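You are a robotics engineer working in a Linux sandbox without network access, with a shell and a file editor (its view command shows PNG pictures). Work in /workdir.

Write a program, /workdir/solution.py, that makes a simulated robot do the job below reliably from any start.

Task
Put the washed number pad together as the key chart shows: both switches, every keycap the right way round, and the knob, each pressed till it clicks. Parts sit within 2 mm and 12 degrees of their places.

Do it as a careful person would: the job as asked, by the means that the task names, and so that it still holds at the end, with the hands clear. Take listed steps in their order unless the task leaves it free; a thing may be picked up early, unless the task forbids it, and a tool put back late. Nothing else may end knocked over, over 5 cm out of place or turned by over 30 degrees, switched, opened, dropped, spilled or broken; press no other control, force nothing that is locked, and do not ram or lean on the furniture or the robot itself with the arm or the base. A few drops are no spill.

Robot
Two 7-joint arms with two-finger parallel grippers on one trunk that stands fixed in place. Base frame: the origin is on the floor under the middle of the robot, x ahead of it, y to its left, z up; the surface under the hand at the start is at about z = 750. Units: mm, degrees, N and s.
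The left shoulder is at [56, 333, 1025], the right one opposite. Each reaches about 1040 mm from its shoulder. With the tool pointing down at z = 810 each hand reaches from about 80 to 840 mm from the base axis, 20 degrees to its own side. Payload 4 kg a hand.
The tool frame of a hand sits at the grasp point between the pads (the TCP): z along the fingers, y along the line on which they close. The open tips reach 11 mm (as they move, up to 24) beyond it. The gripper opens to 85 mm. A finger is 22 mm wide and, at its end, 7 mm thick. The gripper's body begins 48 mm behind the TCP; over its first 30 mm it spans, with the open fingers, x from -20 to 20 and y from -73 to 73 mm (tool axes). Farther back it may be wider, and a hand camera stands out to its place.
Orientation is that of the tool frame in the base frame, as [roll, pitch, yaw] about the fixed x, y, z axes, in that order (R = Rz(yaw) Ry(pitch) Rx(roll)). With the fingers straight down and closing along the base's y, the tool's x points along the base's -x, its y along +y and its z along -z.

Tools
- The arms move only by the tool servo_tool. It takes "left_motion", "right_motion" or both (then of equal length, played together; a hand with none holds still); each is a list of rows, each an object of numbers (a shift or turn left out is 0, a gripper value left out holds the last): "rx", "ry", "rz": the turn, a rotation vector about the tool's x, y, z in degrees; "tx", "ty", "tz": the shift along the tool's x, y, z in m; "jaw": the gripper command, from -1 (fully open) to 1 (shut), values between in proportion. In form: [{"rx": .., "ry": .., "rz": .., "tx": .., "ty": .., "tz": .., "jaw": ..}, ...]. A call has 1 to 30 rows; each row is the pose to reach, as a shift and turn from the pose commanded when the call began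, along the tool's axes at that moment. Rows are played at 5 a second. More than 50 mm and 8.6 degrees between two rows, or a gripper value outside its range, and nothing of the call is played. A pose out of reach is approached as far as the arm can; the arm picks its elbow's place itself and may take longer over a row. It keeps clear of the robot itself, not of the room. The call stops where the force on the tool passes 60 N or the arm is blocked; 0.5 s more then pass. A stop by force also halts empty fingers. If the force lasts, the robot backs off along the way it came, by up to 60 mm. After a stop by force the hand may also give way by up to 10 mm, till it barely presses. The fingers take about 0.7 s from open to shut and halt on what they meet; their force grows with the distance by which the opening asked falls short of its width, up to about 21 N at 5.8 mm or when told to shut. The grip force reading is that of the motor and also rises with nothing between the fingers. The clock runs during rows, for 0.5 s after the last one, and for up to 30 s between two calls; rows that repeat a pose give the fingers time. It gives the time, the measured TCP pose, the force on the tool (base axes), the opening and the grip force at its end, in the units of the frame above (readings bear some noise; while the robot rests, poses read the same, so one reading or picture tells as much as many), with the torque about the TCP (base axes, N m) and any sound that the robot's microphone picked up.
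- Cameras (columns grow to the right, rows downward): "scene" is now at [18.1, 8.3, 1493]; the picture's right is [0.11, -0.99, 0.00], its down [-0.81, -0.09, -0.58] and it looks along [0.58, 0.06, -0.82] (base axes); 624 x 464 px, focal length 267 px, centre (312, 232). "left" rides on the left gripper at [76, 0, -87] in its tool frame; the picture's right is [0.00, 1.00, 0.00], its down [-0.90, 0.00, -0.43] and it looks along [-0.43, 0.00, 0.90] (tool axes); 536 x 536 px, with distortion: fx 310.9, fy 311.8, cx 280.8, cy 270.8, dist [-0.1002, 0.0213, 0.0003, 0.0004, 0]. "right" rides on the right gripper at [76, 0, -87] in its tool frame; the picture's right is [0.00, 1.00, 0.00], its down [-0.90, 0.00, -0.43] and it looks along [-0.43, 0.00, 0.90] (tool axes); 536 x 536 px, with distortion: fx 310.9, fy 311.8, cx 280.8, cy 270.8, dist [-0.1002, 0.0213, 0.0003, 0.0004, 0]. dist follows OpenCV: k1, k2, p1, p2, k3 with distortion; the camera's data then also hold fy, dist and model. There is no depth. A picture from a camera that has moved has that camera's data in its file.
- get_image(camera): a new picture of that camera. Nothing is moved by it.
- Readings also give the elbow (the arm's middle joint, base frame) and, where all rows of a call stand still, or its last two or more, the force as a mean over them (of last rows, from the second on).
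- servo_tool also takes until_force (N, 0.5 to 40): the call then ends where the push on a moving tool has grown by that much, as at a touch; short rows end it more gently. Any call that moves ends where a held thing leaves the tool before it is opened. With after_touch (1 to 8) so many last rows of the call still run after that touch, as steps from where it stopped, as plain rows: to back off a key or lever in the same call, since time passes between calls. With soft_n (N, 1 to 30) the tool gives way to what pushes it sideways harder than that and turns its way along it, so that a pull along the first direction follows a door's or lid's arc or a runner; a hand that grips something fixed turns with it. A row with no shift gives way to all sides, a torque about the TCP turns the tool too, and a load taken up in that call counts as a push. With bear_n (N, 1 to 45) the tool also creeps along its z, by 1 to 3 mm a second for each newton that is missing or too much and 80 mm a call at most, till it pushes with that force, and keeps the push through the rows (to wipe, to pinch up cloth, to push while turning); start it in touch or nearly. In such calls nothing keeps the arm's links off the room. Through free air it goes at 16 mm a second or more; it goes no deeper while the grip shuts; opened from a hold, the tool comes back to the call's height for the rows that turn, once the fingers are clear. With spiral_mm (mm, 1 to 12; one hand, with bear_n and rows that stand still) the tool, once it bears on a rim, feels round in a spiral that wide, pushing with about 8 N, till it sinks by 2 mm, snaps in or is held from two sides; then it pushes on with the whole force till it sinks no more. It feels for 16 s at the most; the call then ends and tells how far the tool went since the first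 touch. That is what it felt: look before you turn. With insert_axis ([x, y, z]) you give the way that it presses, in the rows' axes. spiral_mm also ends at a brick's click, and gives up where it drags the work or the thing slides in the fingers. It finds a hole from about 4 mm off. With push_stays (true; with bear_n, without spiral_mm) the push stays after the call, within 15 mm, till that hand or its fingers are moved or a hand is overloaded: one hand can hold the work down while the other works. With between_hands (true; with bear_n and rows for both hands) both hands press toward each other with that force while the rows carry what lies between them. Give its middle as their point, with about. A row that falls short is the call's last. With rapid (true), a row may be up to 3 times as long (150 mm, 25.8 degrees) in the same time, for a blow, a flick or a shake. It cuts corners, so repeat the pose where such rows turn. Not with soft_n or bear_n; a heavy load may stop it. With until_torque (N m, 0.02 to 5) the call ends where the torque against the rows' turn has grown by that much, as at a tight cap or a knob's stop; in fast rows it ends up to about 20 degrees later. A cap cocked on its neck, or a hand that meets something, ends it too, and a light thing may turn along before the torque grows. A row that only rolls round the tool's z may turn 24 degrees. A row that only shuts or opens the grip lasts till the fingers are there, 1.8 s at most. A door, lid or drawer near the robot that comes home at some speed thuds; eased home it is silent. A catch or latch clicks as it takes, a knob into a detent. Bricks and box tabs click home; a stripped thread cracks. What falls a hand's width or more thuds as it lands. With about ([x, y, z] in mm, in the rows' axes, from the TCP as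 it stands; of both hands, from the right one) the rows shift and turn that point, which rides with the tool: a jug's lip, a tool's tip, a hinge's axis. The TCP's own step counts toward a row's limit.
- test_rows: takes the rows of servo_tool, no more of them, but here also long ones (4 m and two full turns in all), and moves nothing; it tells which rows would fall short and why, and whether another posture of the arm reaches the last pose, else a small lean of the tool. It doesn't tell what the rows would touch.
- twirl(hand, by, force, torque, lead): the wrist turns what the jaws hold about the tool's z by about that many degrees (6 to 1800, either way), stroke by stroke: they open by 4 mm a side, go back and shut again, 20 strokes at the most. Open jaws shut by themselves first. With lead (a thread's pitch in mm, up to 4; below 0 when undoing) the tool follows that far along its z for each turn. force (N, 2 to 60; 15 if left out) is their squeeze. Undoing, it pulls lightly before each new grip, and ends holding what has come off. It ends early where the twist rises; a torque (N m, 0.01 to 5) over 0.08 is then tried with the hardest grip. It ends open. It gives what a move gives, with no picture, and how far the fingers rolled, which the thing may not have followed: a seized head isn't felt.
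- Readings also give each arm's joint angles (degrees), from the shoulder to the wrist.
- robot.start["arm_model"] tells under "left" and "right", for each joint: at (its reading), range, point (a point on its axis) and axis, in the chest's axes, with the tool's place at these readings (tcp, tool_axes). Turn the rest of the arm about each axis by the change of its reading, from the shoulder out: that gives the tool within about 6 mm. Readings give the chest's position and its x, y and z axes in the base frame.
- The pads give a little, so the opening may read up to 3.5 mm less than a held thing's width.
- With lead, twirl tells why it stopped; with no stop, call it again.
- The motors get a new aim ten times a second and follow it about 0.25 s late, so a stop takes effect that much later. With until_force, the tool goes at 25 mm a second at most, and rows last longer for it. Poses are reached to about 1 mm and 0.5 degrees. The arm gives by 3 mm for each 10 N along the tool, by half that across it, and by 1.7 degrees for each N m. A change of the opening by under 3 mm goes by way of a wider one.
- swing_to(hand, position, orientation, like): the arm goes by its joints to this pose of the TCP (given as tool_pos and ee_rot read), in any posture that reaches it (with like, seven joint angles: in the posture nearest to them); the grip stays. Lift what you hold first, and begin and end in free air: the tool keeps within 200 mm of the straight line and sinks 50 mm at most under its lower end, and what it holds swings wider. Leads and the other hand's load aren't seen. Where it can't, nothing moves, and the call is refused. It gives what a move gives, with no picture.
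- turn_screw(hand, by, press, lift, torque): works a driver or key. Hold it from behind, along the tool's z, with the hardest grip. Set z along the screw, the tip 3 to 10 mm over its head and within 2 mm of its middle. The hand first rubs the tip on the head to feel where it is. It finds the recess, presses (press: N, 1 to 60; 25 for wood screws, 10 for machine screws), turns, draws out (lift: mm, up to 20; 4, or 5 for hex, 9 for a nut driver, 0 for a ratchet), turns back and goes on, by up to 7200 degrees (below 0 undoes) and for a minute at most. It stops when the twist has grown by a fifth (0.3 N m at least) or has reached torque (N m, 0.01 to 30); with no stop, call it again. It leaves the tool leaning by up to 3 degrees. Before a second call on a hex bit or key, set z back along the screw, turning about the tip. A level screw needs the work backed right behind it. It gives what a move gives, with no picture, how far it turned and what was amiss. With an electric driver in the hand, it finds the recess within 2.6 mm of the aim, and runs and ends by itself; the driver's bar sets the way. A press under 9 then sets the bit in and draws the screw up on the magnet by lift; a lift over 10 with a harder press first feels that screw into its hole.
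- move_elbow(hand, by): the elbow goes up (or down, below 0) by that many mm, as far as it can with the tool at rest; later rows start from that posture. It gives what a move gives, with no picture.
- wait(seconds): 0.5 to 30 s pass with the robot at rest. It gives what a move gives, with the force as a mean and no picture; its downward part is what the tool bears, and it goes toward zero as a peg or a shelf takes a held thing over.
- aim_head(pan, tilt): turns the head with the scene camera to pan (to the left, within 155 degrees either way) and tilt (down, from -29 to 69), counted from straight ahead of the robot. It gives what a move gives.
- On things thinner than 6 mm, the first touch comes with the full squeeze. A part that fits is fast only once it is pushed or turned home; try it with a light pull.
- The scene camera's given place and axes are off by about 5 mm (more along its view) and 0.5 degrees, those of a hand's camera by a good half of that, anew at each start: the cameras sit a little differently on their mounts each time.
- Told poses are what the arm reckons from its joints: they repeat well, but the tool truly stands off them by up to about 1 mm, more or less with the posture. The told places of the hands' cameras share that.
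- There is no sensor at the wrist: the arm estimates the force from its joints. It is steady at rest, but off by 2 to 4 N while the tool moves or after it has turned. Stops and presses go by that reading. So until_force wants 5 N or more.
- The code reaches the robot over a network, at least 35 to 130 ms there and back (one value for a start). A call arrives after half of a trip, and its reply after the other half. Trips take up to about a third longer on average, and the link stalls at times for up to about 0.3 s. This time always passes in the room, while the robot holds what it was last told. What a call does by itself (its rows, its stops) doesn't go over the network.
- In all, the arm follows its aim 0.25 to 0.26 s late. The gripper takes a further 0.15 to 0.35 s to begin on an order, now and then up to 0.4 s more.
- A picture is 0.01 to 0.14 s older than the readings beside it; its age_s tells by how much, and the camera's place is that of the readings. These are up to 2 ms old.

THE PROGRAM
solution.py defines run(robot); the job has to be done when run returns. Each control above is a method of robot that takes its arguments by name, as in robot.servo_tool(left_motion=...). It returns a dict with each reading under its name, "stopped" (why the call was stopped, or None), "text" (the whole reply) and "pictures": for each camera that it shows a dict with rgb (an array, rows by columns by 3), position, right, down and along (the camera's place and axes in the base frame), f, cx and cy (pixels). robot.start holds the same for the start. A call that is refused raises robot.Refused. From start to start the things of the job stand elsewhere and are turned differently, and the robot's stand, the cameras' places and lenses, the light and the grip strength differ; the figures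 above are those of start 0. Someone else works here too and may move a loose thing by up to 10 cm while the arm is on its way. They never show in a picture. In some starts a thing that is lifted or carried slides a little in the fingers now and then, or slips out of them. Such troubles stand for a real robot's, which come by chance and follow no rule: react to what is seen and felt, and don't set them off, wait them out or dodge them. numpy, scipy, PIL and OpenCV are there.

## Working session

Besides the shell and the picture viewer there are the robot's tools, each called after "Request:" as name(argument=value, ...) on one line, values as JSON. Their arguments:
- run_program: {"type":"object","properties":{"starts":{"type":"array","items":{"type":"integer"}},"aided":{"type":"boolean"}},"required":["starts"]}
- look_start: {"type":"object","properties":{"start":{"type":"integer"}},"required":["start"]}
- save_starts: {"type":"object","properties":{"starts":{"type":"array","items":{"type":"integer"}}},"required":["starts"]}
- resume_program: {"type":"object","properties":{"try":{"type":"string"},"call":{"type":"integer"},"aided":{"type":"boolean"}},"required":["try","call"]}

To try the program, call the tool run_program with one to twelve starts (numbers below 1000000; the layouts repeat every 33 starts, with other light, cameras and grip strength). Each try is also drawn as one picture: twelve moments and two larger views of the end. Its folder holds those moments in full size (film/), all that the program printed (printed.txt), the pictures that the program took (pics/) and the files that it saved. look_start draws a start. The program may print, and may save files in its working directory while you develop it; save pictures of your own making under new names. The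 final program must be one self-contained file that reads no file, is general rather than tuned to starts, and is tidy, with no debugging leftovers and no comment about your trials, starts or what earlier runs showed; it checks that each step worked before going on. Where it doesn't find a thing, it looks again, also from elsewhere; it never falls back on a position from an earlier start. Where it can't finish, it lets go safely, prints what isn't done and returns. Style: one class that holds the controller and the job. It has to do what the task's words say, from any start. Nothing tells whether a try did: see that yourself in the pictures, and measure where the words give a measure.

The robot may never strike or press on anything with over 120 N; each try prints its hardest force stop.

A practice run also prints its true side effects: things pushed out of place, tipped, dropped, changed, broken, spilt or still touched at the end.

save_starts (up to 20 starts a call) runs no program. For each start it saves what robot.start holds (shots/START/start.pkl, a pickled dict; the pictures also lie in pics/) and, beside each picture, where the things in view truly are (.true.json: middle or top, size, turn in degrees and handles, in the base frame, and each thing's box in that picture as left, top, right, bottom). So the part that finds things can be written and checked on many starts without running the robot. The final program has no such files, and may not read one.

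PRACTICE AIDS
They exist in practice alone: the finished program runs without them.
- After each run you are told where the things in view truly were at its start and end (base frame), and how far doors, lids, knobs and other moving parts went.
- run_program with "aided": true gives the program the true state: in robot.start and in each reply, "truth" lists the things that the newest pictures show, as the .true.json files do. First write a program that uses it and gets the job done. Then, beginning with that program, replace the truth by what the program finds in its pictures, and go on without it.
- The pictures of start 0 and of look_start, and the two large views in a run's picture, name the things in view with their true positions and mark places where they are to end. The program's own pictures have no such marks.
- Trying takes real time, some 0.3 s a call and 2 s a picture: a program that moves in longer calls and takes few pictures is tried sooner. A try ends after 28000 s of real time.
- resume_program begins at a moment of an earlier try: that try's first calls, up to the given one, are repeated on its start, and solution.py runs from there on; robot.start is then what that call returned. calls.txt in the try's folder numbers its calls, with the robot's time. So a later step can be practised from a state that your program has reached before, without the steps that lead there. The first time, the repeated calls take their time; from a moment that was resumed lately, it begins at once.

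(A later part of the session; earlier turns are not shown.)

```bash
cd /workdir; cat src/p3*.py
```

```text
# ---------------------------------------------------------------- finding things in pictures

NOMINAL_MOUNT = pose((76.5, 0, -87), (0, -25.5, 0)) @ flat(0, 0, 0, 90)
# The outline of an open finger as the hand camera sees it, in the tool's frame.
FINGER_EDGES = np.array([[(-11, 42.86, -24), (-11, 42.86, 5)], [(-6, 42.72, 11), (7, 42.72, 11)],
                         [(9.7, 43.5, 9.25), (9.7, 49, 9.25)], [(11, 49.08, 7), (11, 49.08, 2)],
                         [(-11.2, 46, -25.8), (-11.2, 43.5, -25.8)]])
CLOTH, PAPER, DARK = (230, 85, 35), (150, 140, 130), (50, 50, 55)


def mount_of(pictures):
    """Where a hand camera truly sits on its tool, and how plainly the open fingers showed it."""
    lens = lens_of(pictures[0])
    grey = np.max([cv2.cvtColor(p["rgb"], cv2.COLOR_RGB2GRAY) for p in pictures], 0).astype(np.float32)
    grey = np.minimum(grey / np.median(grey[:300]), 1)
    lines = np.linspace(FINGER_EDGES[:, 0], FINGER_EDGES[:, 1], 10, axis=1)
    lines = np.stack([lines, (lines * (1, -1, 1))[:, ::-1]], 1)

    def dullness(shift, image, blur):
        at = pixels(lens, apply(inv(NOMINAL_MOUNT), lines[:5 if blur < 3 else 3] - shift))
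        along = np.gradient(at, axis=2)
        across = along[..., ::-1] * (blur, -blur) / np.linalg.norm(along, axis=3, keepdims=True)
        inner, outer = (map_coordinates(image, side.reshape(-1, 2).T[::-1], order=1)
                        for side in (at - across, at + across))
        return (inner - outer).mean()

    shift = np.zeros(3)
    for blur in (9, 4, 2, 0.8):
        options = {"initial_simplex": shift + np.eye(4, 3) * blur / 3, "xatol": 0.01}
        found = minimize(dullness, shift, (cv2.GaussianBlur(grey, (0, 0), blur), blur), "Nelder-Mead", options=options)
        shift = found.x
    return pose(shift) @ NOMINAL_MOUNT, -found.fun


def view_of(picture, tool=None, mount=None, opening=0.0):
    """A picture with its camera's true place, and with the hand's own fingers masked."""
    lens, free = lens_of(picture), np.ones(picture["rgb"].shape[:2], np.float32)
    if tool is not None:
        w, tip = opening / 2, tip_of(opening)
        finger = [(x, w + y, tip + z) for x in (-12, 12) for y, z in ((-1, 0), (9, 0), (-1, -60), (48, -42))]
        body = [(x, y, -52) for x in (-20, 20) for y in (0, 75)]
        for points in (finger, body):
            for side in (1, -1):
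                at = pixels(lens, apply(inv(mount), np.array(points) * (1, side, 1)))
                cv2.fillConvexPoly(free, cv2.convexHull(np.vstack([at, at + (0, 300)]).astype(np.int32)), 0)
    camera = camera_of(picture) if tool is None else tool @ mount
    return SimpleNamespace(rgb=picture["rgb"].astype(np.float32), lens=lens, camera=camera, free=free)


def grid(xs, ys, z=0.0):
    x, y = np.meshgrid(xs, ys)
    return np.stack([x, y, np.full(x.shape, z)], -1)


def patch(middle, reach, step):
    steps = np.arange(-round(reach / step), round(reach / step) + 1) * step
    return grid(steps, steps) + middle


def peaks(score, least, size):
    """Rows and columns of the local maxima, the highest first."""
    at = np.argwhere((score > least) & (score >= cv2.dilate(score, np.ones((size, size)))))
    return sorted(map(tuple, at), key=lambda i: -score[i])


def likeliest(view, points, colours, z, yaws):
    """The level poses at which the picture is most like these coloured points."""
    places = grid(np.arange(300, 1000, 10), np.arange(-700, 700, 10), z)
    image = cv2.GaussianBlur(view.rgb, (0, 0), 1.5)
    colours = colours - colours.mean(0)
    scores = []
    for yaw in yaws:
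        seen = sample(view, places.reshape(-1, 1, 3) + apply(flat(0, 0, 0, yaw), points), image)
        seen -= seen.mean(1, keepdims=True)
        spread = np.sqrt(((seen ** 2).mean((1, 2)) + 100) * (colours ** 2).mean())
        scores.append(((seen * colours).mean((1, 2)) / spread).reshape(places.shape[:2]))
    best = np.argmax(scores, 0)
    return [(flat(*places[i], yaws[best[i]]), scores[best[i]][i]) for i in peaks(np.max(scores, 0), 0.5, 15)[:4]]


def find_chart(view):
    points = grid(np.arange(-114, 120, 19), np.arange(18, 260, 19)).reshape(-1, 3)
    x, y = points[:, :2].T
    panel = (abs(x + 36) < 70) & (abs(y - 120) < 108) & ~((abs(x + 51) < 40) & (abs(y - 84) < 59))
    points, colours = apply(pose(turn=(CHART_SLOPE, 0, 0)), points), np.where(panel[:, None], DARK, PAPER)
    before = grid(np.arange(-114, 120, 19), [-15])[0]
    found = likeliest(view, np.vstack([points, before]), np.vstack([colours, [CLOTH] * len(before)]),
                      TABLE, range(-135, -44, 15))
    if found and found[0][1] > 0.65:
        return fit(view, [chart_solid()], found[0][0], (15, 15, 0, 0, 0, 10), (3, 3, 2, 2, 1, 1, 0), 32, 2, 100).pose
    return None


def find_pads(view):
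    """Poses where the pad may be, the likeliest first."""
    inside = grid(np.linspace(-36, 36, 5), np.linspace(-58, 58, 7)).reshape(-1, 3)
    around = subdivided(rect(PAD_SIZE[0] + 28, PAD_SIZE[1] + 28, -PLATE / 2), 20)
    colours = np.array([(85, 80, 90)] * len(inside) + [CLOTH] * len(around))
    found = likeliest(view, np.vstack([inside, around]), colours, TABLE + PLATE, range(-170, 0, 10))
    return [place for place, _ in found]


def oddness(view, points):
    """How much a grid of points 1 mm apart stands out from the cloth, and where that can be told."""
    image = np.clip(sample(view, points), 0, 255).astype(np.uint8)
    shown = sample(view, points, view.free) > 0.99
    red, _, blue = np.moveaxis(image.astype(np.float32), 2, 0)
    cloth = (shown & (red > 50) & (red > np.where(red > 240, 1.2, 1.6) * blue)).astype(np.float32)
    filling = cv2.blur(image * cloth[..., None], (71, 71)) + 1e-3 * np.array(CLOTH)
    filling /= cv2.blur(cloth, (71, 71))[..., None] + 1e-3
    ground = cv2.medianBlur(np.where(cloth[..., None] > 0, image, filling).astype(np.uint8), 51).astype(np.float32)
    darker = 0.8 - red / (ground[..., 0] + 1)
    paler = (blue + 10) / (red + 10) - np.maximum((ground[..., 2] + 10) / (ground[..., 0] + 10), 0.5)
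    return np.minimum(np.maximum(darker, 0) + np.maximum(paler, 0), 0.4) * shown, shown


def disc(width):
    return cv2.getStructuringElement(cv2.MORPH_ELLIPSE, (width, width))


def on_a_line(odd, row, col):
    """Whether what stands out here runs on to both sides, as a cable or an edge does."""
    around = cv2.warpPolar(odd, (36, 72), (int(col), int(row)), 36, cv2.INTER_LINEAR + cv2.WARP_FILL_OUTLIERS)
    ways = 5 * np.flatnonzero(maximum_filter1d(around, 5, 0, mode="wrap")[:, 6:].min(1) > 0.3)
    return len(ways) > 0 and abs(wrap(ways - ways[:, None])).max() > 135


def spots(odd, shown):
    """Rows and columns of the patches that are about as large as a part."""
    filled = cv2.morphologyEx(cv2.GaussianBlur(odd, (0, 0), 1), cv2.MORPH_CLOSE, disc(9))
    thick = cv2.morphologyEx(filled, cv2.MORPH_OPEN, disc(11))
    small = thick - cv2.dilate(cv2.morphologyEx(thick, cv2.MORPH_OPEN, disc(37)), disc(17))
    score = cv2.GaussianBlur(np.maximum(small, 0), (0, 0), 7)
    whole = cv2.erode(shown.astype(np.uint8), disc(31))
    return [i for i in peaks(score, 0.05, 17) if whole[i] and not on_a_line(odd, *i)]


SPOT = np.hypot(*np.mgrid[-14:15, -14:15]) < 14.3     # the middle of a keycap, in half mm
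SHADING = np.linalg.qr(np.array([np.prod((np.argwhere(SPOT) - 14.0) ** powers, 1) for powers in
                                 ((0, 0), (1, 0), (0, 1), (2, 0), (1, 1), (0, 2))]).T)[0].astype(np.float32)
LEGEND_YAWS = range(0, 360, 10)


def centred(rows, noise=0.0):
    """Takes smooth shading out of rows of SPOT's pixels, and scales them to length one."""
    rows = rows - rows @ SHADING @ SHADING.T
    return rows / np.sqrt((rows ** 2).sum(1, keepdims=True) + rows.shape[1] * noise ** 2 + 1e-9)


@lru_cache(maxsize=None)
def legend_prints(key, blur):
    """A legend at every yaw, as it looks through a blur given in tenths of a mm."""
    prints = []
    for yaw in LEGEND_YAWS:
        ink = np.zeros((145, 145), np.float32)
        for corners, shade in placed(legend(key, 0), flat(7.2, 7.2, 0, yaw)):
            cv2.fillPoly(ink, [np.round(corners[:, :2] * 10).astype(np.int32)], float(shade == "ink"))
        prints.append(cv2.GaussianBlur(ink, (0, 0), blur)[2::5, 2::5][SPOT])
    return centred(np.array(prints))


def read_legend(view, face, keys, reach=8):
    """Tries legends near the origin of the plane `face`: (likeness, key, the cap's pose), best first."""
    image = sample(view, apply(face, patch((0, 0, 0), reach + 7, 0.5)))[..., :2].mean(2)
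    blur = max(3, round(np.linalg.norm((view.camera - face)[:3, 3]) / view.lens[0] * 8))
    light, dark = (cv2.morphologyEx(cv2.GaussianBlur(image, (0, 0), 0.7), way, disc(2 * blur + 1))
                   for way in (cv2.MORPH_CLOSE, cv2.MORPH_OPEN))
    inks = [np.lib.stride_tricks.sliding_window_view(ink, SPOT.shape)[:, :, SPOT]
            for ink in (image - dark, -100 * image / (light + 10))]
    inks, found = [centred(ink.reshape(-1, SPOT.sum()), 2.5) for ink in inks], []
    for key in keys:
        likeness = (inks[key in PALE_KEYS] @ legend_prints(key, blur).T).reshape(4 * reach + 1, 4 * reach + 1, -1)
        y, x, turn = np.unravel_index(likeness.argmax(), likeness.shape)
        found.append((float(likeness.max()), key,
                      face @ flat(x / 2 - reach, y / 2 - reach, -size_of(key)[2], LEGEND_YAWS[turn])))
    return sorted(found, key=lambda f: -f[0])


def shows_cap(view, key, place):
    """Whether this keycap is at this pose."""
    found = read_legend(view, place @ flat(0, 0, size_of(key)[2]), CHART, 3)
    likeness, _, seen = next(f for f in found if f[1] == key)
    NOTE('legend', key, likeness, found[0][1], six(inv(place) @ seen)[[0, 1, 5]])
    return likeness > max(0.6, found[0][0] - 0.02) and alike(seen, place, 1.9, 12)


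def fit_part(view, kind, guess, slack=(4, 4, 0, 0, 0, 15), blurs=(2, 1.5, 1, 0, 0)):
    part = fit(view, [solid_of(kind)], guess, slack, blurs)
    part.kind = kind
    return part


def nearest_switch(view, guesses, reach):
    """Of these poses, shifted by up to `reach`, the one where a dark housing with a red slider shows best."""
    found = []
    for guess in guesses:
        seen = inv(view.camera) @ guess
        (rows, cols), share, shades = render(view.lens, [solid_of("switch")], seen, 2, 2)
        red = share @ np.float32([{"ground": 200, "slider": 170, "stem": 90}.get(shade, 45) for shade in shades])
        n = round(reach * view.lens[0] / seen[2, 3])
        image = np.pad(view.rgb[..., 0], n, "edge")[rows.start:rows.stop + 2 * n, cols.start:cols.stop + 2 * n]
        _, likeness, _, at = cv2.minMaxLoc(cv2.matchTemplate(image, red, cv2.TM_CCOEFF_NORMED))
        axes = pixels(view.lens, apply(seen, np.eye(3) * (1, 1, 0) + (0, 0, 8)))
        found.append((likeness, guess @ flat(*np.linalg.solve((axes[:2] - axes[2]).T, np.subtract(at, n)), 0)))
    return max(found, key=lambda f: f[0])[1]


def along_sight(view, point, height):
    """The place on the table under where the line of sight to a point is this high."""
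    way = view.camera[:3, 3] - point
    return flat(*(point + way * (TABLE + height - point[2]) / way[2])[:2], TABLE)


def upright_part(view, point):
    """The part that stands upright on the table near this point, or None."""
    caps = []
    for likeness, key, guess in read_legend(view, raised(along_sight(view, point, 6), size_of("1")[2]), CHART, 11)[:6]:
        if likeness > 0.65 and (not caps or likeness > caps[0].likeness - 0.1):
            cap = fit_part(view, key, guess)
            top, ink, cap.likeness = cap.colours["top"], cap.colours["ink"], likeness
            if top[2] > 0.6 * top[0] and abs(top[0] - ink[0]) > 0.2 * top[0]:
                caps.append(cap)
    cap = min(caps, key=lambda c: c.misfit - c.likeness, default=None)
    if cap and cap.misfit < (0.5 if cap.likeness > 0.85 else 0.3):
        return cap
    blurs = np.array([2, 2, 1.2, 1.2, 0.8]) * view.lens[0] / np.linalg.norm(view.camera[:3, 3] - point)
    knob = fit(view, [solid_of("knob")], along_sight(view, point, 13), (4, 4, 0, 0, 0, 0), blurs, tile=64, fine=3)
    knob = fit_part(view, "knob", knob.pose, (4, 4, 0, 0, 0, 0))
    if knob.misfit < 0.28 and knob.colours["top"][2] > 0.8 * knob.colours["top"][0]:
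        return knob
    switch = nearest_switch(view, [flat(*point[:2], TABLE, yaw) for yaw in range(0, 90, 10)], 7)
    switch = min((fit_part(view, "switch", switch @ flat(0, 0, 0, yaw), blurs=(1, 1, 0, 0)) for yaw in (0, 90)),
                 key=lambda s: s.misfit)
    red = {shade: colour[0] - colour[2] for shade, colour in switch.colours.items()}
    return switch if switch.misfit < 0.5 and red["roof"] < min(red["ground"], red["slider"]) - 25 else None


def lying_part(views, point, kind):
    """The way, upright or toppled, in which a part of this kind best explains what lies near a point."""
    def fitted(rest, place, view, blurs):
        solid = placed(solid_of(kind), rest)
        if kind == "switch" and (inv(place @ rest) @ view.camera)[2, 3] < 5:
            solid = solid[::-1]
        if kind == "knob" and abs(rest[2, 2]) < 0.5:
            solid = [(corners, shade + str(i) * ("side" in shade)) for i, (corners, shade) in enumerate(solid)]
        return fit(view, [solid], place, (4, 4, 0, 0, 0, 15), blurs, TILE, 4)

    found = []
    for lean in {"switch": (0, 68, 90, 112, 135), "knob": (0, 90, 180)}.get(kind, (0, 98, 180)):
        for spin, yaw in product((0, 90, 180, 270) if lean == 98 else [0], range(0, 360, 30)):
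            rest = resting(kind, pose(turn=(lean, 0, 0)) @ flat(0, 0, 0, spin))
            fits = [fitted(rest, flat(*point[:2], TABLE, yaw), views[0], (3, 2, 1.5, 1))]
            for view in views[::-1]:
                fits.append(fitted(rest, fits[-1].pose, view, (1, 0)))
            found.append(SimpleNamespace(kind=kind, pose=fits[-1].pose @ rest, distance=np.inf, fits=fits, lean=lean,
                                         misfit=np.mean([f.misfit for f in fits[1:]])))
    DBG[:] = found
    return min(found, key=lambda part: part.misfit)


def strangeness(view, model, place):
    """For each pixel, the share of its surroundings that neither the pad's model nor light and shade explain."""
    def spread(values, reach):
        return cv2.GaussianBlur(values, (0, 0), reach * view.lens[0] / seen[2, 3])

    seen = inv(view.camera) @ place
    window, share, shades = render(view.lens, model, seen, 24, 3)
    image, share = cv2.GaussianBlur(view.rgb[window], (0, 0), 0.7), cv2.GaussianBlur(share, (0, 0), 1.2)
    tops = share @ np.float32([shade.endswith(("top", "ink")) for shade in shades])
    floor = share @ np.float32([shade.startswith(("plate", "skip", "housing", "roof", "stem", "slider")) for shade in shades])
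    level = trust = view.free[window] * (tops + floor > 0.9)
    expected = np.maximum(share @ colours_of(share, image, view.free[window], 24)[0], 1).astype(np.float32)
    gain = np.log((image.mean(2) + 1) / expected.mean(2))
    for _ in range(3):
        light = spread(gain * trust, 20) / (spread(trust, 20) + 1e-3)
        trust = level / (1 + ((gain - light) / 0.15) ** 2)
    shadow = np.minimum(20 * spread(tops, 9), 1.5) * (tops < 0.5)
    light = np.exp(np.clip(gain, light - shadow, light))[..., None]
    brightest, darkest = (light * way(expected, disc(3)) + 20 for way in (cv2.dilate, cv2.erode))
    off = np.log(np.maximum((image + 20) / brightest, darkest / (image + 20)).max(2))
    off = np.clip((off - 0.18 - 0.3 * share[..., 1]) / 0.2, 0, 1)
    out = np.zeros(view.free.shape, np.float32)
    out[window] = spread(off * level, 7) / (spread(level, 7) + 0.2)
    view.dbg = np.zeros(view.free.shape, np.float32); view.dbg[window] = off * level
    return out
```

```bash
cd /workdir; cat src/p4*.py; sed -n 1,330p src/p5*.py
```

```text
# ---------------------------------------------------------------- what an arm can do

HANDS = {"left": 1, "right": -1}
SHOULDER = np.array([60.0, 330.0, 1025.0])
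UPPER_ARM, FOREARM, WRIST = 421.0, 314.0, 309.5
FINGERTIP = 24.3        # how far nearly shut fingers reach beyond the TCP
TILTS = (0, 8, -8, 15, -15, 22, -22, 30, -30, -37, -44)
DETOURS = ((0, 0, 0), (-60, 0, 0), (-60, 60, 0), (-140, 0, 0), (-140, 60, 60), (-240, 0, 0), (-80, 0, 240), (0, 0, 280))
# The hand above its fingers as balls: x, y, z in the tool's frame, and radius.
HAND_BALLS = np.array([(0, 40, -58, 24), (0, -40, -58, 24), (0, 0, -100, 40), (80, 0, -100, 20), (-45, 0, -115, 18),
                       (56, 30, -152, 20), (56, -30, -152, 20), (0, 0, -150, 42), (0, 0, -200, 45),
                       (0, 0, -255, 50), (0, 0, -310, 62)], float)


def posture(hand, tool):
    """With the elbow up: the wrist's roll from its stop, and the margin left to the arm's limits."""
    span = apply(tool, (0, 0, -WRIST)) - SHOULDER * (1, HANDS[hand], 1)
    length = np.linalg.norm(span)
    out = span / length
    up = np.array([0, 0, 1]) - out[2] * out
    along = np.clip((FOREARM ** 2 - UPPER_ARM ** 2 + length ** 2) / (2 * length * FOREARM), -1, 1)
    to_elbow = np.sqrt(1 - along ** 2) * up / np.linalg.norm(up) - along * out
    elbow_out = (span + FOREARM * to_elbow)[:2] @ span[:2] / np.linalg.norm(span[:2])
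    to_elbow = to_elbow @ tool[:3, :3]
    roll = np.degrees(np.arctan2(HANDS[hand] * to_elbow[1], to_elbow[0])) % 360
    bend = np.degrees(np.arccos(-to_elbow[2]))
    return roll, min(718 - length, elbow_out - 30, roll - 10, 335 - roll, bend - 18, 112 - bend)


def between(hand, start, goal, shares):
    """Tool poses on the straight way, turning the way that the wrist allows."""
    def parts(tool):
        upright = tool @ DOWN
        yaw = yaw_of(upright)
        return np.r_[tool[:3, 3], turn_of(upright @ flat(0, 0, 0, -yaw)), yaw]

    a, b = parts(start), parts(goal)
    rolled = HANDS[hand] * (posture(hand, goal)[0] - posture(hand, start)[0])
    b[6] = a[6] + rolled + wrap(b[6] - a[6] - rolled)
    return [pose(p[:3], p[3:6]) @ flat(0, 0, 0, p[6]) @ DOWN for p in a + np.outer(shares, b - a)]


def fingers_at(place, yaw, tilt, inset):
    """The tool's pose with its lowest fingertip corner level with `place`.

    Leaning fingers are moved by up to `inset`, so that this corner comes nearer to the place.
    """
    shift = np.clip(tilt / 12, -1, 1) * inset
    rise = (11 - abs(shift)) * abs(np.sin(np.radians(tilt)))
    return hand_pose(*(place + (0, 0, rise)), yaw, tilt) @ pose((-shift, 0, -FINGERTIP))


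def lowest_tip(tool):
    return apply(tool, rect(22, 0, FINGERTIP))[:, 2].min()


def gap_to(points, place, size):
    """Level distances from points to a rectangle."""
    beyond = abs(apply(inv(place), points)[..., :2]) - np.array(size[:2]) / 2
    return np.linalg.norm(np.maximum(beyond, 0), axis=-1) + np.minimum(beyond.max(-1), 0)


def room_for(tool, shut, opening, boxes):
    """The level gap that is left between the fingers, as they move between two openings, and the boxes."""
    across = np.linspace(shut / 2, opening / 2 + 8, 4)
    fingers = apply(tool, [grid((-11, 0, 11), np.r_[across, -across], FINGERTIP - z) for z in (0, 12, 24)])
    return min(gap_to(fingers, top, size)[fingers[..., 2] < top[2, 3] + 0.5].min(initial=np.inf) for top, size in boxes)


# ---------------------------------------------------------------- the job

# Each step puts a kind of part on a site; the stages follow the chart's order.
# The new switches and their neighbours get their caps first, while there is room to take them off again.
SWITCH_STEPS = [("switch", "Num"), ("switch", "Enter")]
STAGES = [SWITCH_STEPS] + [[(kind, kind) for kind in kinds.split()]
                           for kinds in ("Num Enter", "7 3 .", "/ +", "* - 8 9 4 5 6 1 2 0", "knob")]
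CARRY = TABLE + PLATE + 22      # a carried part's underside stays this high
ALOFT = TABLE + 290             # from this height up, a hand passes over everything
CLOSE = 240.0                   # from nearer than this, legends are read for certain


def habit_of(kind):
    """How high a part is gripped, how high over the plate it is let go and sits, and how hard it is pressed."""
    grip, release, seat, force = {"switch": (7, -2, -5, 22), "knob": (4, 4, 0, 20)}.get(kind, (4, None, 6, 15))
    return SimpleNamespace(grip=grip, release=release, seat=seat, force=force)


def top_of(kind):
    return habit_of(kind).seat + size_of(kind)[2]


def middle_of(part):
    return apply(part.pose, (0, 0, size_of(part.kind)[2] / 2))


class Setback(Exception):
    """A step did not work out and has to be begun anew."""


class Failure(Exception):
    """The job cannot be finished."""


class NumberPadJob:
    """Holds the controller and all that is known about the table, and does the job."""

    def __init__(self, robot):
        self.robot = robot
        self.state = dict(robot.start)
        self.mounts = dict.fromkeys(HANDS, NOMINAL_MOUNT)
        self.hand = "left"          # the hand at work; the other one is parked
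        self.snaps = self.pops = 0  # how often a part was heard to click home, and to come loose
        self.snaps_counted = 0      # the clicks that are accounted for
        self.popped_at = None
        self.pad = self.chart = self.work_area = None
        self.loose = []             # the parts that lie about; their kind is None where it isn't known
        self.bare = set()           # places where the cloth was seen to be bare
        self.failed_grips = []
        self.last_seen = {}
        self.done = []

    # ------------------------------------------------------------ moving

    def tool(self):
        turn = Rotation.from_euler("xyz", self.state[self.hand + "_ee_rot"], degrees=True)
        return pose(self.state[self.hand + "_tool_pos"], turn.as_rotvec(degrees=True))

    def opening(self):
        return self.state[self.hand + "_width"]

    def call(self, control, **arguments):
        """Works a control of the robot, and listens for clicks."""
        self.state.update(getattr(self.robot, control)(**arguments))
        heard = " ".join(line for line in self.state["text"].splitlines() if line.startswith("heard"))
        self.snaps += heard.count("snap")
        self.pops += heard.count("pop")
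        if "pop" in heard:
            self.popped_at = self.tool() @ flat(0, 0, FINGERTIP)

    def servo(self, rows, **options):
        self.call("servo_tool", **{self.hand + "_motion": rows}, **options)

    def follow(self, poses, opening=None, **options):
        """Leads the tool through these poses; tells whether it got to the last one."""
        start = self.tool()
        for first in range(0, len(poses), 20):
            part, rows = poses[first:first + 20], []
            for step in (inv(start) @ p for p in part):
                values = np.r_[step[:3, 3] / 1000, turn_of(step)].tolist()
                rows.append(dict(zip(("tx", "ty", "tz", "rx", "ry", "rz"), values)))
            if opening is not None:
                rows[0]["jaw"] = 1 - opening / 42.5
            self.servo(rows, **options)
            start = part[-1]
            if self.state["stopped"] or not alike(start, self.tool(), 8, 4):
                return False
        return True

    def line(self, start, goal, step):
        way = between(self.hand, start, goal, np.linspace(0, 1, 9))
        turn = max(np.linalg.norm(turn_of(inv(a) @ b)) for a, b in zip(way, way[1:]))
        n = int(max(np.linalg.norm((goal - start)[:3, 3]) / step, turn)) + 1
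        return between(self.hand, start, goal, np.linspace(0, 1, n + 1)[1:])

    def move(self, goal, step=20, opening=None, **options):
        return self.follow(self.line(self.tool(), goal, step), opening, **options)

    def jaw(self, opening):
        self.servo([{"jaw": 1 - opening / 42.5}])

    def clearance(self, tool):
        """Above zero where the hand is clear of the table, and before, over or left of the chart."""
        balls, radii = apply(tool, HAND_BALLS[:, :3]), HAND_BALLS[:, 3]
        above = (balls[:, 2] - radii).min() - TABLE - 34
        if self.chart is None:
            return above
        x, y, z = apply(inv(self.chart), np.vstack([balls, tool[:3, 3]])).T
        cos, sin = np.cos(np.radians(CHART_SLOPE)), np.sin(np.radians(CHART_SLOPE))
        before = np.maximum(z * cos - y * sin, z - CHART_SIZE[1] * sin)
        gaps = np.hypot(np.maximum(before, 0), np.maximum(-x - CHART_SIZE[0] / 2, 0))
        return min(above, (gaps - np.r_[radii, 18]).min() - 10)

    def margin(self, hand, tool, lift=0.0):
        """Above zero where the hand can take this pose, also when it is lifted from there."""
        return min(min(posture(hand, p)[1], self.clearance(p)) for p in (raised(tool, dz) for dz in {0.0, lift}))

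    def way(self, start, goal, step):
        """Poses that lead from start to goal, round or over the chart where it stands between them."""
        least = min(0, self.margin(self.hand, start) - 3, self.margin(self.hand, goal) - 3)
        for strain, detour, shares in product((0, 25), DETOURS, ((0.15, 0.85), (0, 1), (0, 0.5), (0.5, 1))):
            corners = [pose(detour) @ p for p in between(self.hand, start, goal, shares) if any(detour)]
            poses = [p for a, b in zip([start] + corners, corners + [goal]) for p in self.line(a, b, step)]
            if all(min(posture(self.hand, p)[1] + strain, self.clearance(p)) > least for p in poses):
                return poses
        raise Setback("no free way for the arm")

    def travel(self, goal, step=45, opening=None):
        return self.follow(self.way(self.tool(), goal, step) + [goal], opening)

    def rise(self, height=CARRY + 8):
        """Lifts the fingertips to this height, if they are lower."""
        lacking = height - lowest_tip(self.tool())
        return lacking < 1 or self.move(raised(self.tool(), lacking))

    def park(self):
        """Takes the hand up and aside, and brings the arm into its home posture."""
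        side = HANDS[self.hand]
        home = hand_pose(400, 560 * side, 1060, 170 * side)
        self.rise()
        for _ in range(3):
            if self.tool()[2, 3] < ALOFT:
                self.travel(home)
        if self.tool()[2, 3] < ALOFT:
            raise Setback("the arm does not get out of the way")
        like = np.array([-34 * side, 14, 0, 88, 0, 78, 44])
        if apart(self.tool(), home) > 20 or abs(like - self.state[self.hand + "_joint angles"]).max() > 45:
            angles = Rotation.from_matrix(home[:3, :3]).as_euler("xyz", degrees=True)
            self.call("swing_to", hand=self.hand, position=home[:3, 3].tolist(), orientation=angles.tolist(),
                      like=like.tolist())
        if apart(self.tool(), home) > 20:
            raise Setback("the arm does not get out of the way")

    def use(self, hand):
        if hand != self.hand:
            self.park()
            self.hand = hand

    # ------------------------------------------------------------ looking

    def picture(self, camera):
        self.call("get_image", camera=camera)
        return self.state["pictures"][camera]

    def view(self):
        return view_of(self.picture(self.hand), self.tool(), self.mounts[self.hand], self.opening())

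    def aim(self, target, distance, hands=HANDS, facing=None, opening=None, slant=(0, 0)):
        """Brings a hand camera over a point, or beside it by `slant` times its height; tells whether it could."""
        options, ahead = [], distance * (0.4 if any(slant) else 0.15)
        for hand, yaw, tilt in product(hands, range(0, 360, 30), (-40, -25, -10, 3, 20)):
            tool = hand_pose(*target, yaw, tilt) @ pose((ahead, 0, -distance) - NOMINAL_MOUNT[:3, 3])
            eye = (tool @ NOMINAL_MOUNT)[:3, 3] - target
            cost = 90 * np.linalg.norm(eye[:2] / eye[2] - slant) + 30 * (hand != self.hand)
            cost += abs(wrap(yaw - (yaw_of(self.tool() @ DOWN) if facing is None else facing))) / 8 * (not any(slant))
            if self.margin(hand, tool) > 0:
                options.append((cost, hand, tool))
        if not options:
            return False
        _, hand, tool = min(options, key=lambda o: o[0])
        self.use(hand)
        self.rise()
        return self.travel(tool, opening=opening)

    def side_views(self, target, distance):
        for slant in ((-0.25, 0.4), (-0.25, -0.4))[::HANDS[self.hand]]:
            if self.aim(target, distance, opening=85, slant=slant):
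                yield self.view()

    def overview(self):
        """Finds the chart and gives the likely places of the pad, from the head's camera."""
        for self.hand in HANDS:
            self.park()
        for pan, tilt in ((-8, 52), (-25, 46), (12, 58)):
            self.call("aim_head", pan=pan, tilt=tilt)
            view = view_of(self.picture("scene"))
            chart, pads = find_chart(view), find_pads(view)
            if chart is not None and pads:
                self.chart = chart
                return pads
        raise Setback("the pad or the chart is not in sight")

    def pad_model(self):
        model = [case_solid(), shaft_solid()]
        if ("knob", "knob") in self.done:
            model[1] = placed(solid_of("knob"), flat(*SITES["knob"], habit_of("knob").seat))
        for key in CHART:
            if ("switch", key) in self.done or ("switch", key) not in SWITCH_STEPS:
                model.append(placed(solid_of("switch", True), flat(*SITES[key], habit_of("switch").seat)))
            if (key, key) in self.done:
                cap = placed(solid_of(key), flat(*SITES[key], habit_of(key).seat))
                tint = "cream" if key in PALE_KEYS else "blue" if key == "Enter" else "grey"
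                model[-1] = model[-1] + [(corners, tint + shade) for corners, shade in cap]
        return model

    def fit_pad(self, view, guess, held=None, blurs=(2, 2, 1, 0, 0)):
        """Updates the pad's pose from a picture; tells whether the pad showed near the guess."""
        model = self.pad_model()
        if held:
            model.append([(corners, "skip") for corners, _ in placed(solid_of(held.kind), inv(guess) @ held.pose)])
        for _ in range(4):
            found = fit(view, model, guess, (4, 4, 1, 0, 0, 3), blurs, tile=24, fine=3, level=3 + len(self.done) / 2)
            moved, guess = np.abs(apply(inv(guess) @ found.pose, rect(60, 90, 0)) - rect(60, 90, 0)).max(), found.pose
            if moved < 0.7:
                break
        NOTE('pad', six(guess), found.misfit, found.shown)
        if found.misfit > 0.42 or found.shown < 0.15 or abs(guess[2, 3] - TABLE - PLATE) > 4:
            return False
        self.pad = guess
        return True

    def spot_pad(self, view):
        guesses = (guess @ flat(0, 0, 0, yaw) for guess in find_pads(view) for yaw in (0, 180))
        return any(self.fit_pad(view, guess, blurs=(6, 5, 4, 3, 2, 1, 0)) for guess in guesses)

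    def find_pad(self):
        if self.aim(self.pad[:3, 3], 340, [self.hand]) and self.spot_pad(self.view()):
            return
        if not any(self.aim(guess[:3, 3], 340) and self.spot_pad(self.view()) for guess in self.overview()):
            raise Setback("the pad is not in sight")

    def get_bearings(self):
        """Looks the table over with both hands, and learns from their fingers where their cameras sit."""
        self.pad, views = self.overview()[0], []
        for hand, side in HANDS.items():
            shots = []
            for x, y in ((-90, 250), (90, 230), (60, 30), (-90, 60)):
                if self.aim(self.pad[:3, 3] + (x, y * side, -PLATE), 320, [hand], 180, 85):
                    shots.append((self.picture(hand), self.tool()))
            self.mounts[hand], plainness = mount_of([picture for picture, _ in shots] + [self.robot.start["pictures"][hand]])
            NOTE('mount', hand, self.mounts[hand][:3, 3], plainness, len(shots))
            if plainness < 0.1:
                raise Setback("a hand camera does not show its fingers")
            views += [view_of(picture, tool, self.mounts[hand], 85) for picture, tool in shots]
        views.sort(key=lambda view: apart(view.camera, self.pad))
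        if not any(self.spot_pad(view) for view in views[:3]):
            self.find_pad()
        for view in views:
            self.take_in(view)
        places = [part.pose[:2, 3] for part in self.loose if part.kind] + [*apply(self.pad, rect(200, 200, 0))[:, :2]]
        self.work_area = cv2.convexHull(np.float32(places))
        NOTE('loose', [(p.kind, *p.pose[:2, 3].round().tolist(), round(yaw_of(p.pose))) for p in self.loose])

    def take_in(self, view, anew=None):
        """Brings the list of loose parts up to date with a picture; the part `anew` is measured in any case."""
        eye = view.camera[:3, 3]
        points = patch((*np.round(eye[:2], -1), TABLE + 7), round(1.15 * (eye[2] - TABLE), -1), 1)
        odd, shown = oddness(view, points)
        bare = cv2.erode((shown & (cv2.blur(odd, (5, 5)) < 0.12)).astype(np.uint8), disc(57), borderValue=0)
        self.bare |= set(map(tuple, points[::10, ::10, :2][bare[::10, ::10] > 0]))
        gone = cv2.erode((shown & (odd < 0.08)).astype(np.uint8), disc(9), borderValue=0)
        for part in list(self.loose):
            col, row = np.clip(middle_of(part) - points[0, 0], 0, len(points) - 1)[:2].astype(int)
            if part is anew or gone[row, col]:
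                self.forget(part)
        for point in (points[i] for i in spots(odd, shown)):
            distance = np.linalg.norm(point - eye) ** 2 / (eye[2] - point[2])
            sight = point + np.outer((0, 12, 25), eye - point) / (eye[2] - point[2])
            if gap_to(sight, self.pad, PAD_SIZE).min() < 3 or np.hypot(*(point - eye)[:2]) > 1.1 * (eye[2] - TABLE):
                continue
            if gap_to(point, self.chart @ flat(0, 150, 0), (CHART_SIZE[0], 300)) < 8:
                continue
            known = [part for part in self.loose if np.hypot(*(middle_of(part) - point)[:2]) < 14]
            if any(part.distance < 1.1 * distance and part.kind for part in known):
                continue
            part = upright_part(view, point)
            if part or not any(other.kind or other.distance < distance for other in known):
                part = part or SimpleNamespace(kind=None, pose=flat(*point[:2], TABLE))
                part.distance = distance
                self.forget(*known)
                self.loose.append(part)

    def forget(self, *parts):
        self.last_seen.update((part.kind, part.pose) for part in parts)
        self.loose = [part for part in self.loose if not any(part is other for other in parts)]

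    # ------------------------------------------------------------ planning

    def site(self, site, height=0.0):
        return self.pad @ flat(*SITES[site], height)

    def boxes_round(self, place):
        """The pad, what stands on it and the other loose parts near a place, as (pose of the top, size)."""
        kinds = {site: site if (site, site) in self.done else "switch" for site in SITES}
        boxes = [(self.site(site, top_of(kind)), size_of(kind)) for site, kind in kinds.items()]
        boxes += [(raised(part.pose, 18), size_of(part.kind)) for part in self.loose if apart(part.pose, place) > 1]
        return [box for box in boxes if apart(box[0], place) < 70] + [(self.pad, np.add(PAD_SIZE, 12))]

    def grips(self, part, site, skews=(0,)):
        """The ways to pick up an upright part, the best first; `direct` ones also reach its site."""
        place, habit, boxes, found = part.pose, habit_of(part.kind), self.boxes_round(part.pose), []
        sides = range(0, 360, 30 if part.kind == "knob" else 90)
        for hand, side, skew, tilt in product(HANDS, sides, skews, TILTS):
            height = habit.grip - min(abs(tilt) / 10, 2)
            tool = fingers_at(place[:3, 3] + (0, 0, height), yaw_of(place) + side + skew, tilt, 5)
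            margin = self.margin(hand, tool, 45)
            if margin < 0:
                continue
            width = np.ptp(corners_of(part.kind, inv(tool) @ place)[:, 1])
            cost = self.cost(hand, tool, margin, room_for(tool, width, width + 9, boxes)) + abs(tilt) + width / 5
            for yaw in {"switch": (0, 180), "knob": (side - 90, side + 90)}.get(part.kind, [0]):
                held = inv(tool) @ place @ flat(0, 0, 0, yaw)
                at_site = -1 if skew else self.margin(hand, self.site(site) @ inv(held), 25)
                turn = abs(posture(hand, self.site(site) @ inv(held))[0] - posture(hand, tool)[0])
                found.append(SimpleNamespace(hand=hand, tool=tool, held=held, width=width, slack=4 + abs(skew) / 3,
                                             direct=at_site > 0,
                                             cost=cost + turn / 100 + (30 / (at_site + 3) if at_site > 0 else 60)))
        if skews == (0,) and not any(grip.cost < 110 for grip in found):
```

```bash
cd /workdir; sed -n 331,640p src/p5*.py; cat src/p9*; cat dev/wrap.py
```

```text
            found += self.grips(part, site, (15, -15, 30, -30, 45))
        return sorted(found, key=lambda grip: grip.cost)

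    def rolling_grips(self, part):
        """The ways to pick up a toppled part, each with the attitude into which it can then be rolled."""
        middle, found = flat(*middle_of(part)[:2], TABLE + 2), []
        level_axis = min(part.pose[:3, :2].T, key=lambda axis: abs(axis[2]))
        heading, boxes = np.degrees(np.arctan2(level_axis[1], level_axis[0])), self.boxes_round(middle)
        for hand, side, tilt in product(HANDS, range(0, 360, 30), TILTS):
            tool = fingers_at(middle[:3, 3], heading + side, tilt, 5)
            held, margin = inv(tool) @ part.pose, self.margin(hand, tool, 45)
            if margin < 0:
                continue
            width, rolls = np.ptp(corners_of(part.kind, held)[:, 1]), side % 90 == 0 and abs(held[1, 2]) < 0.3
            attitude = min((hand_pose(0, 0, 0, 0, end) @ held for end in (TILTS if rolls else [tilt])), key=lean_of)
            cost = self.cost(hand, tool, margin, room_for(tool, width, width + 12, boxes)) + 20 * (side % 90 > 0)
            found.append(SimpleNamespace(hand=hand, tool=tool, held=held, width=width + 3, slack=width - 4,
                                         attitude=attitude, cost=cost + lean_of(attitude) - lean_of(part.pose) + 90))
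        return sorted(found, key=lambda grip: grip.cost)

    def pad_grips(self, kind, place, seated):
        """The ways to take a part off the pad, with the fingertips as low as the things round it allow."""
        boxes, size, found = self.boxes_round(place), size_of(kind), []
        for hand, side, tilt in product(HANDS, range(0, 360, 90 if seated else 45), TILTS):
            width, slack = (size[side % 180 == 0], 4) if seated else (max(size) + 10, max(size) + 4)
            for height, shift in product([11.2] if seated else (3, 11.2, 17.3), (0, 4, -4)):
                tip = flat(*place[:2, 3], self.pad[2, 3] + height, yaw_of(self.pad))
                tool = fingers_at(apply(tip @ flat(0, 0, 0, side), (shift, 0, 0)), yaw_of(tip) + side, tilt, 5)
                margin = self.margin(hand, tool, 45)
                if margin > 0 and room_for(tool, 16 if not seated else width, width + 9, boxes) > 0.5:
                    found.append(SimpleNamespace(hand=hand, tool=tool, held=inv(tool) @ raised(tip, -5.2),
                                                 width=width, slack=slack,
                                                 cost=self.cost(hand, tool, margin) + abs(tilt) + abs(shift) + 5 * height))
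        return sorted(found, key=lambda grip: grip.cost)

    def cost(self, hand, tool, margin, room=np.inf):
        """What speaks against a grip: a change of hands, little margin, little room, and having failed before."""
        failures = sum(alike(tool, failed, 15, 20) for failed in self.failed_grips)
        return 6 * (hand != self.hand) + 30 / (margin + 3) + 12 * max(0, 4 - room) + 20 * failures

    # ------------------------------------------------------------ handling parts

    def hover(self, grips):
        """Brings a hand over the best of these grips."""
        if not grips:
            raise Setback("out of reach")
        self.use(grips[0].hand)
        self.rise()
        if not self.travel(raised(grips[0].tool, 45), opening=grips[0].width + 14):
            self.failed_grips.append(grips[0].tool)
            raise Setback("the hand does not get there")
        return grips[0]

    def approach(self, part, site):
        """Brings the hand over an upright part and measures it from there, till place and plan agree."""
        for _ in range(4):
            planned = self.hover(self.grips(part, site))
            self.take_in(self.view(), part)
            seen = [other for other in self.loose if other.kind == part.kind]
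            if not seen:
                break
            before, part = part, min(seen, key=lambda other: apart(other.pose, part.pose))
            if apart(before.pose, part.pose) < 12 and part.distance < CLOSE + 90:
                for grip in self.grips(part, site):
                    if grip.hand == self.hand and alike(self.tool(), grip.tool, 70, 25) and grip.cost < planned.cost + 15:
                        return part, grip
        self.failed_grips.append(planned.tool)
        raise Setback("not where it was seen")

    def settle(self, goal):
        """Comes down on a pose in steps, each of which takes up the error left by the one before."""
        unloaded = self.state[self.hand + "_wrist_force"][2]
        for height in (7, 3, 0):
            if not self.move(raised(goal, height)) or self.state[self.hand + "_wrist_force"][2] > unloaded + 6:
                raise Setback("something is in the way")

    def pick(self, grip):
        """Grips a part; gives its pose in the tool's frame."""
        self.failed_grips.append(grip.tool)
        self.move(raised(grip.tool, 16), opening=grip.width + 9)
        self.settle(grip.tool)
        if self.tool()[2, 3] > grip.tool[2, 3] + 2:
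            raise Setback("something is under the fingers")
        self.jaw(0)
        NOTE('shut', six(inv(grip.tool) @ self.tool()), self.opening())
        if not max(grip.width - grip.slack, 5) < self.opening() < grip.width + 1:
            raise Setback("not gripped")
        self.failed_grips.pop()
        held = grip.held.copy()
        held[[0, 2], 3] = (inv(self.tool()) @ grip.tool @ grip.held)[[0, 2], 3]
        return held

    def carry(self, kind, held, goal):
        """Takes the held part to a pose over the table or the pad."""
        lift = CARRY - corners_of(kind, self.tool() @ held)[:, 2].min()
        arrived = (lift < 3 or self.move(raised(self.tool(), lift), 15)) and self.travel(goal @ inv(held), 30)
        self.last_seen[kind] = self.tool() @ held
        if self.opening() < 5 or not arrived:
            raise Setback("lost on the way")

    def in_hand(self, view, kind, held):
        """Measures the held part: its pose, or None where it has slid in the fingers."""
        guess = self.tool() @ held
        KEEP(kind=kind, guess=guess, held=held)
        along = np.cross(self.tool()[:3, 1], (0, 0, 1))
        fits = [fit(view, [solid_of(kind)], pose(along * slid) @ guess, (1.5, 1.5, 0, 0, 0, 0), tile=8)
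                for slid in ([0] if kind in CHART else range(-8, 9, 2))]
        part = min(fits, key=lambda f: f.misfit + 0.1 * (apart(f.pose, guess) > 1.5))
        NOTE('held', kind, six(inv(guess) @ part.pose)[:2], part.misfit, self.opening())
        if apart(part.pose, guess) > 1.7 or kind in CHART and not shows_cap(view, kind, guess):
            return None
        return part.pose

    def set_down(self, kind, held, site, attitude=np.eye(4)):
        """Puts the held part on a bare place of the table, where it is easy to take up again."""
        now, rest = self.tool() @ held, resting(kind, attitude)
        rest = raised(rest, max(0, 1.5 - lowest_tip(rest @ inv(held))))
        places = np.array([(*p, TABLE) for p in self.bare if cv2.pointPolygonTest(self.work_area, p, True) > 0])
        room = np.min([gap_to(places, self.pad, PAD_SIZE) - 10]
                      + [gap_to(places, part.pose, size_of(part.kind)) for part in self.loose], 0)
        far = np.linalg.norm(places - now[:3, 3], axis=1) + np.linalg.norm(places - self.pad[:3, 3], axis=1)
        far, options = far + 40 * np.maximum(42 - room, 0), []
        for _ in range(25):
            place = places[far.argmin()]
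            for yaw in (0, 90, -90, 180):
                level = flat(*place, yaw_of(self.pad) + yaw)
                if self.margin(self.hand, level @ rest @ inv(held), 45) > 3:
                    part = SimpleNamespace(kind=kind, pose=level @ rest)
                    if lean_of(rest) < 45:
                        part.pose = flat(*place, yaw_of(part.pose))
                    grips = self.grips(part, site) if lean_of(rest) < 45 else self.rolling_grips(part)
                    options += [(far.min() / 15 + grip.cost, level @ rest) for grip in grips[:1]]
            if any(cost < far.min() / 15 + 35 for cost, _ in options):
                break
            far[np.linalg.norm(places - place, axis=1) < 35] += 2000
        if not options:
            raise Setback("no bare place on the table")
        goal = min(options, key=lambda o: o[0])[1]
        NOTE('set down', kind, goal[:3, 3], lean_of(goal), len(options))
        self.carry(kind, held, raised(goal, max(CARRY, corners_of(kind, now)[:, 2].min()) - TABLE))
        self.move(raised(goal, 16) @ inv(held))
        self.move(goal @ inv(held), 3, until_force=7)
        self.jaw(self.opening() + 12)
        self.rise()

    def deliver(self, kind, held, site):
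        """Takes the held part to its site and lets it go there; tells whether it did."""
        habit, width, just_found = habit_of(kind), self.opening(), False
        for _ in range(3):
            over = self.site(site, CARRY - TABLE - PLATE)
            if self.margin(self.hand, over @ inv(held)) < -3:
                return False
            self.carry(kind, held, over)
            view = self.view()
            seen = self.in_hand(view, kind, held)
            if seen is None or abs(self.opening() - width) > 0.9:
                return False
            if not self.fit_pad(view, self.pad, SimpleNamespace(kind=kind, pose=seen)) and not just_found:
                self.find_pad()
                just_found = True
            elif apart(self.site(site), over) < 8:
                break
        else:
            return False
        held = inv(self.tool()) @ seen
        goal = self.site(site) @ inv(held)
        goal = raised(goal, habit.release or self.pad[2, 3] + top_of(kind) + 1.1 - lowest_tip(goal))
        if habit.release:
            self.settle(raised(goal, 3 if kind == "switch" else 7))
            self.move(goal, 2)
            NOTE('in', six(inv(self.site(site)) @ self.tool() @ held))
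            if self.tool()[2, 3] > goal[2, 3] + 1.3:
                self.servo([{}] * 3, bear_n=8, spiral_mm=3)
        else:
            self.settle(goal)
            if self.in_hand(self.view(), kind, held) is None:
                return False
        NOTE('release', six(inv(self.site(site)) @ self.tool() @ held), self.opening())
        self.jaw(self.opening() + (3.5 if kind == "switch" else 6))
        return True

    def sits(self, view, key):
        """Whether a keycap lies level and the right way round on its switch."""
        return shows_cap(view, key, self.site(key, habit_of(key).seat + 0.7))

    def press(self, kind, site, force):
        """Presses on the middle of a part with the shut fingers."""
        top, options = self.site(site, top_of(kind)), []
        for hand, side, tilt in product(HANDS, range(0, 360, 90), (0, 12, -12, 18, -18, 25, -25, -32)):
            tool = fingers_at(top[:3, 3], yaw_of(top) + side, tilt, 9.5)
            if self.margin(hand, tool, 20) > 0:
                turn = np.linalg.norm(turn_of(inv(self.tool()) @ tool))
                options.append((abs(tilt) + turn / 8 + 40 * (hand != self.hand), hand, tool))
        if not options:
            raise Setback("out of reach")
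        _, hand, tool = min(options, key=lambda o: o[0])
        self.use(hand)
        # The arm gives way outward under a load, so it pushes a little toward its shoulder.
        inward = (SHOULDER * (1, HANDS[hand], 1) - tool[:3, 3]) * (1, 1, 0)
        way = 0.22 * inward / np.linalg.norm(inward) + (0, 0, -0.975)
        clear = self.pad[2, 3] + 25
        self.rise(clear if alike(self.tool(), tool, 45, 20) else CARRY + 8)
        if not self.travel(raised(tool, clear - lowest_tip(tool)), 20, opening=0):
            raise Setback("the hand does not get there")
        self.move(pose(-way * (3.5 if kind in CHART else 6)) @ tool)
        if self.opening() > 3:
            self.jaw(0)
        start = self.tool()
        self.servo([{}] * 8, bear_n=force, insert_axis=(way @ start[:3, :3]).tolist())
        NOTE('pressed', kind, force, (self.tool() - tool)[:3, 3], self.state[self.hand + "_wrist_force"], self.snaps, self.pops)
        back = -way @ start[:3, :3] * (0.8 * force + 9) / 1000
        self.servo([dict(zip(("tx", "ty", "tz"), (back * share).tolist())) for share in (0.5, 1)])

    def seat(self, kind, site):
        """Presses a part that lies on its site till it has clicked."""
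        for extra in (0, 6, 12):
            if self.snaps == self.snaps_counted:
                self.press(kind, site, habit_of(kind).force + extra)
        if self.snaps == self.snaps_counted:
            raise Setback("no click")
        self.done.append((kind, site))

    def mount_part(self, part, site):
        """One go at a step: it ends with the part seated, or put down where it is easier to take."""
        part, grip = self.approach(part, site)
        NOTE('grip', part.kind, grip.hand, six(grip.tool @ DOWN), grip.direct, grip.cost, part.misfit)
        held, self.snaps_counted = self.pick(grip), self.snaps
        self.forget(part)
        if not (grip.direct and self.deliver(part.kind, held, site)):
            self.set_down(part.kind, held, site)
        elif part.kind not in CHART or self.sits(self.view(), part.kind):
            self.seat(part.kind, site)

    # ------------------------------------------------------------ setting things right

    def take_off_pad(self, kind, site, grips):
        held = self.pick(self.hover(grips))
        self.move(raised(self.tool(), 6), 2)
        self.rise(CARRY + 20)
        self.set_down(kind, held, site)

    def uncover(self, site):
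        """Takes the keycap off a switch again, and first the later ones that leave the fingers no room."""
        while (site, site) in self.done:
            for key in (site, self.done[-1][1]):
                index = self.done.index((key, key))
                del self.done[index]
                if grips := self.pad_grips(key, self.site(key), True):
                    self.take_off_pad(key, key, grips)
                    break
                self.done.insert(index, (key, key))
            else:
                raise Failure(f"the switch under {site} has come loose")

    def secure(self):
        """Where seated parts were heard to come loose, presses round that place till as many have clicked again."""
        def remoteness(step):
            kind, site = step
            distance = gap_to(self.popped_at[:3, 3], self.site(site), size_of(site))
            if kind != site and (site, site) in self.done:
                return 22 + 3 * max(distance, 0) + 80 * pressed.count(step)
            return (distance if distance > 0 else 8) + 40 * pressed.count(step)

        pressed = []
        for _ in range(45):
            if self.snaps - self.pops >= len(self.done):
                self.snaps_counted = self.snaps
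                return
            kind, site = step = min(self.done, key=remoteness)
            if kind == "switch":
                self.uncover(site)
            pops = self.pops
            self.press(kind, site, habit_of(kind).force + 5 * min(pressed.count(step), 2))
            pressed = pressed + [step] if pops == self.pops else []
        raise Failure("a part has come loose and does not click again")

    def examine(self, spot, kind, site):
        """Whether a spot on the table is this part; if it lies toppled, it is rolled toward its underside."""
        views, point = [], middle_of(spot)
        for view in self.side_views(point, 175):
            KEEP(spot=point, kind=kind)
            views.append(view)
            self.take_in(view, spot)
            if kind in CHART and any(part.kind == kind for part in self.loose):
                return True
        part = views and lying_part(views, point, kind)
        NOTE('examined', kind, point, part and (middle_of(part).round(1), round(lean_of(part.pose)), round(part.misfit, 2)))
        if not part or part.misfit > 0.4:
            return False
        self.forget(*(other for other in self.loose if apart(other.pose, spot.pose) < 14))
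        if lean_of(part.pose) < 1:
            self.loose.append(part)
        else:
            grip = self.hover(self.rolling_grips(part))
            self.set_down(kind, self.pick(grip), site, grip.attitude)
        return True

    def stray_on_pad(self, views):
        """The place on the pad that looks least as it should, and how much so."""
        points = np.vstack([apply(self.pad, grid(np.arange(-46, 47, 2), np.arange(-68, 69, 2), z)) for z in (8, 14, 20, 26)])
        score = np.min([sample(view, points, strangeness(view, self.pad_model(), self.pad)) for view in views], 0)
        return pose(points.reshape(-1, 3)[score.argmax()]), score.max()

    def let_go(self):
        """Opens the fingers and lifts them clear."""
        if 5 < self.opening() < 60:
            self.jaw(self.opening() + 6)
        self.rise()


def run(robot):
    NumberPadJob(robot).run()


import pickle, traceback
def six(m): return np.r_[m[:3,3],turn_of(m)]
_LOG=[]; _N=[0]; _JOB=[None]
def NOTE(*a):
    open('say.txt','a').write(f'{_N[0]} p{len(_LOG)-1} '+' '.join(str(np.round(x,2).tolist()) if isinstance(x,(np.ndarray,float)) else str(x) for x in a)+'\n')
def KEEP(**k): _LOG[-1].update(k)
import time as _t
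_T0=_t.time()
class Spy:
    def __init__(s,r): s.r=r; s.start=r.start; s.Refused=r.Refused; s.st=dict(r.start)
    def __getattr__(s,n):
        def f(**k):
            if _N[0]>900 or len(_LOG)>170 or _t.time()-_T0>2000: raise RuntimeError('practice cap')
            _N[0]+=1; o=getattr(s.r,n)(**k); j=_JOB[0]
            if n=='get_image':
                c=k['camera']; p=dict(o['pictures'][c]); p['rgb']=cv2.imencode('.png',p['rgb'])[1] if 0 else p['rgb']
                if 'heard' in o['text']: NOTE('   > pic',o['text'][-200:])
                _LOG.append(dict(pic=p,cam=c,tag=str(_N[0]),truth=o.get('truth'),st={a:b for a,b in s.st.items() if a not in('pictures','arm_model')},mount=j.mounts.get(c),pad=j.pad,chart=j.chart,done=list(j.done)))
            else:
                s.st.update(o); h=j.hand
                x=[l[:150] for l in o['text'].split('\n') if not l.startswith(('left_','right_','chest','head','time_s','left joints','right joints'))]
                x=[l for l in x if 'by as much as was asked' not in l and not l.startswith('stops so far')]
                open('moves.txt','a').write(f"{_N[0]} {o['time_s']} {h} {o[h+'_tool_pos']} {o[h+'_ee_rot']} F{o[h+'_wrist_force']} w{o[h+'_width']} {o[h+'_joint angles']}\n")
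                if x or np.linalg.norm(o[h+'_wrist_force'])>9: NOTE('   >',*x,o[h+'_wrist_force'])
            return o
        return f
def run(robot):
    job=_JOB[0]=NumberPadJob(Spy(robot))
    try: (EXPERIMENT(job) if 'EXPERIMENT' in globals() else job.run())
    except Exception: NOTE(traceback.format_exc()); print(traceback.format_exc()[-600:])
    NOTE('wall',_t.time()-_T0)
    pickle.dump(_LOG,open('log.pkl','wb'))
```

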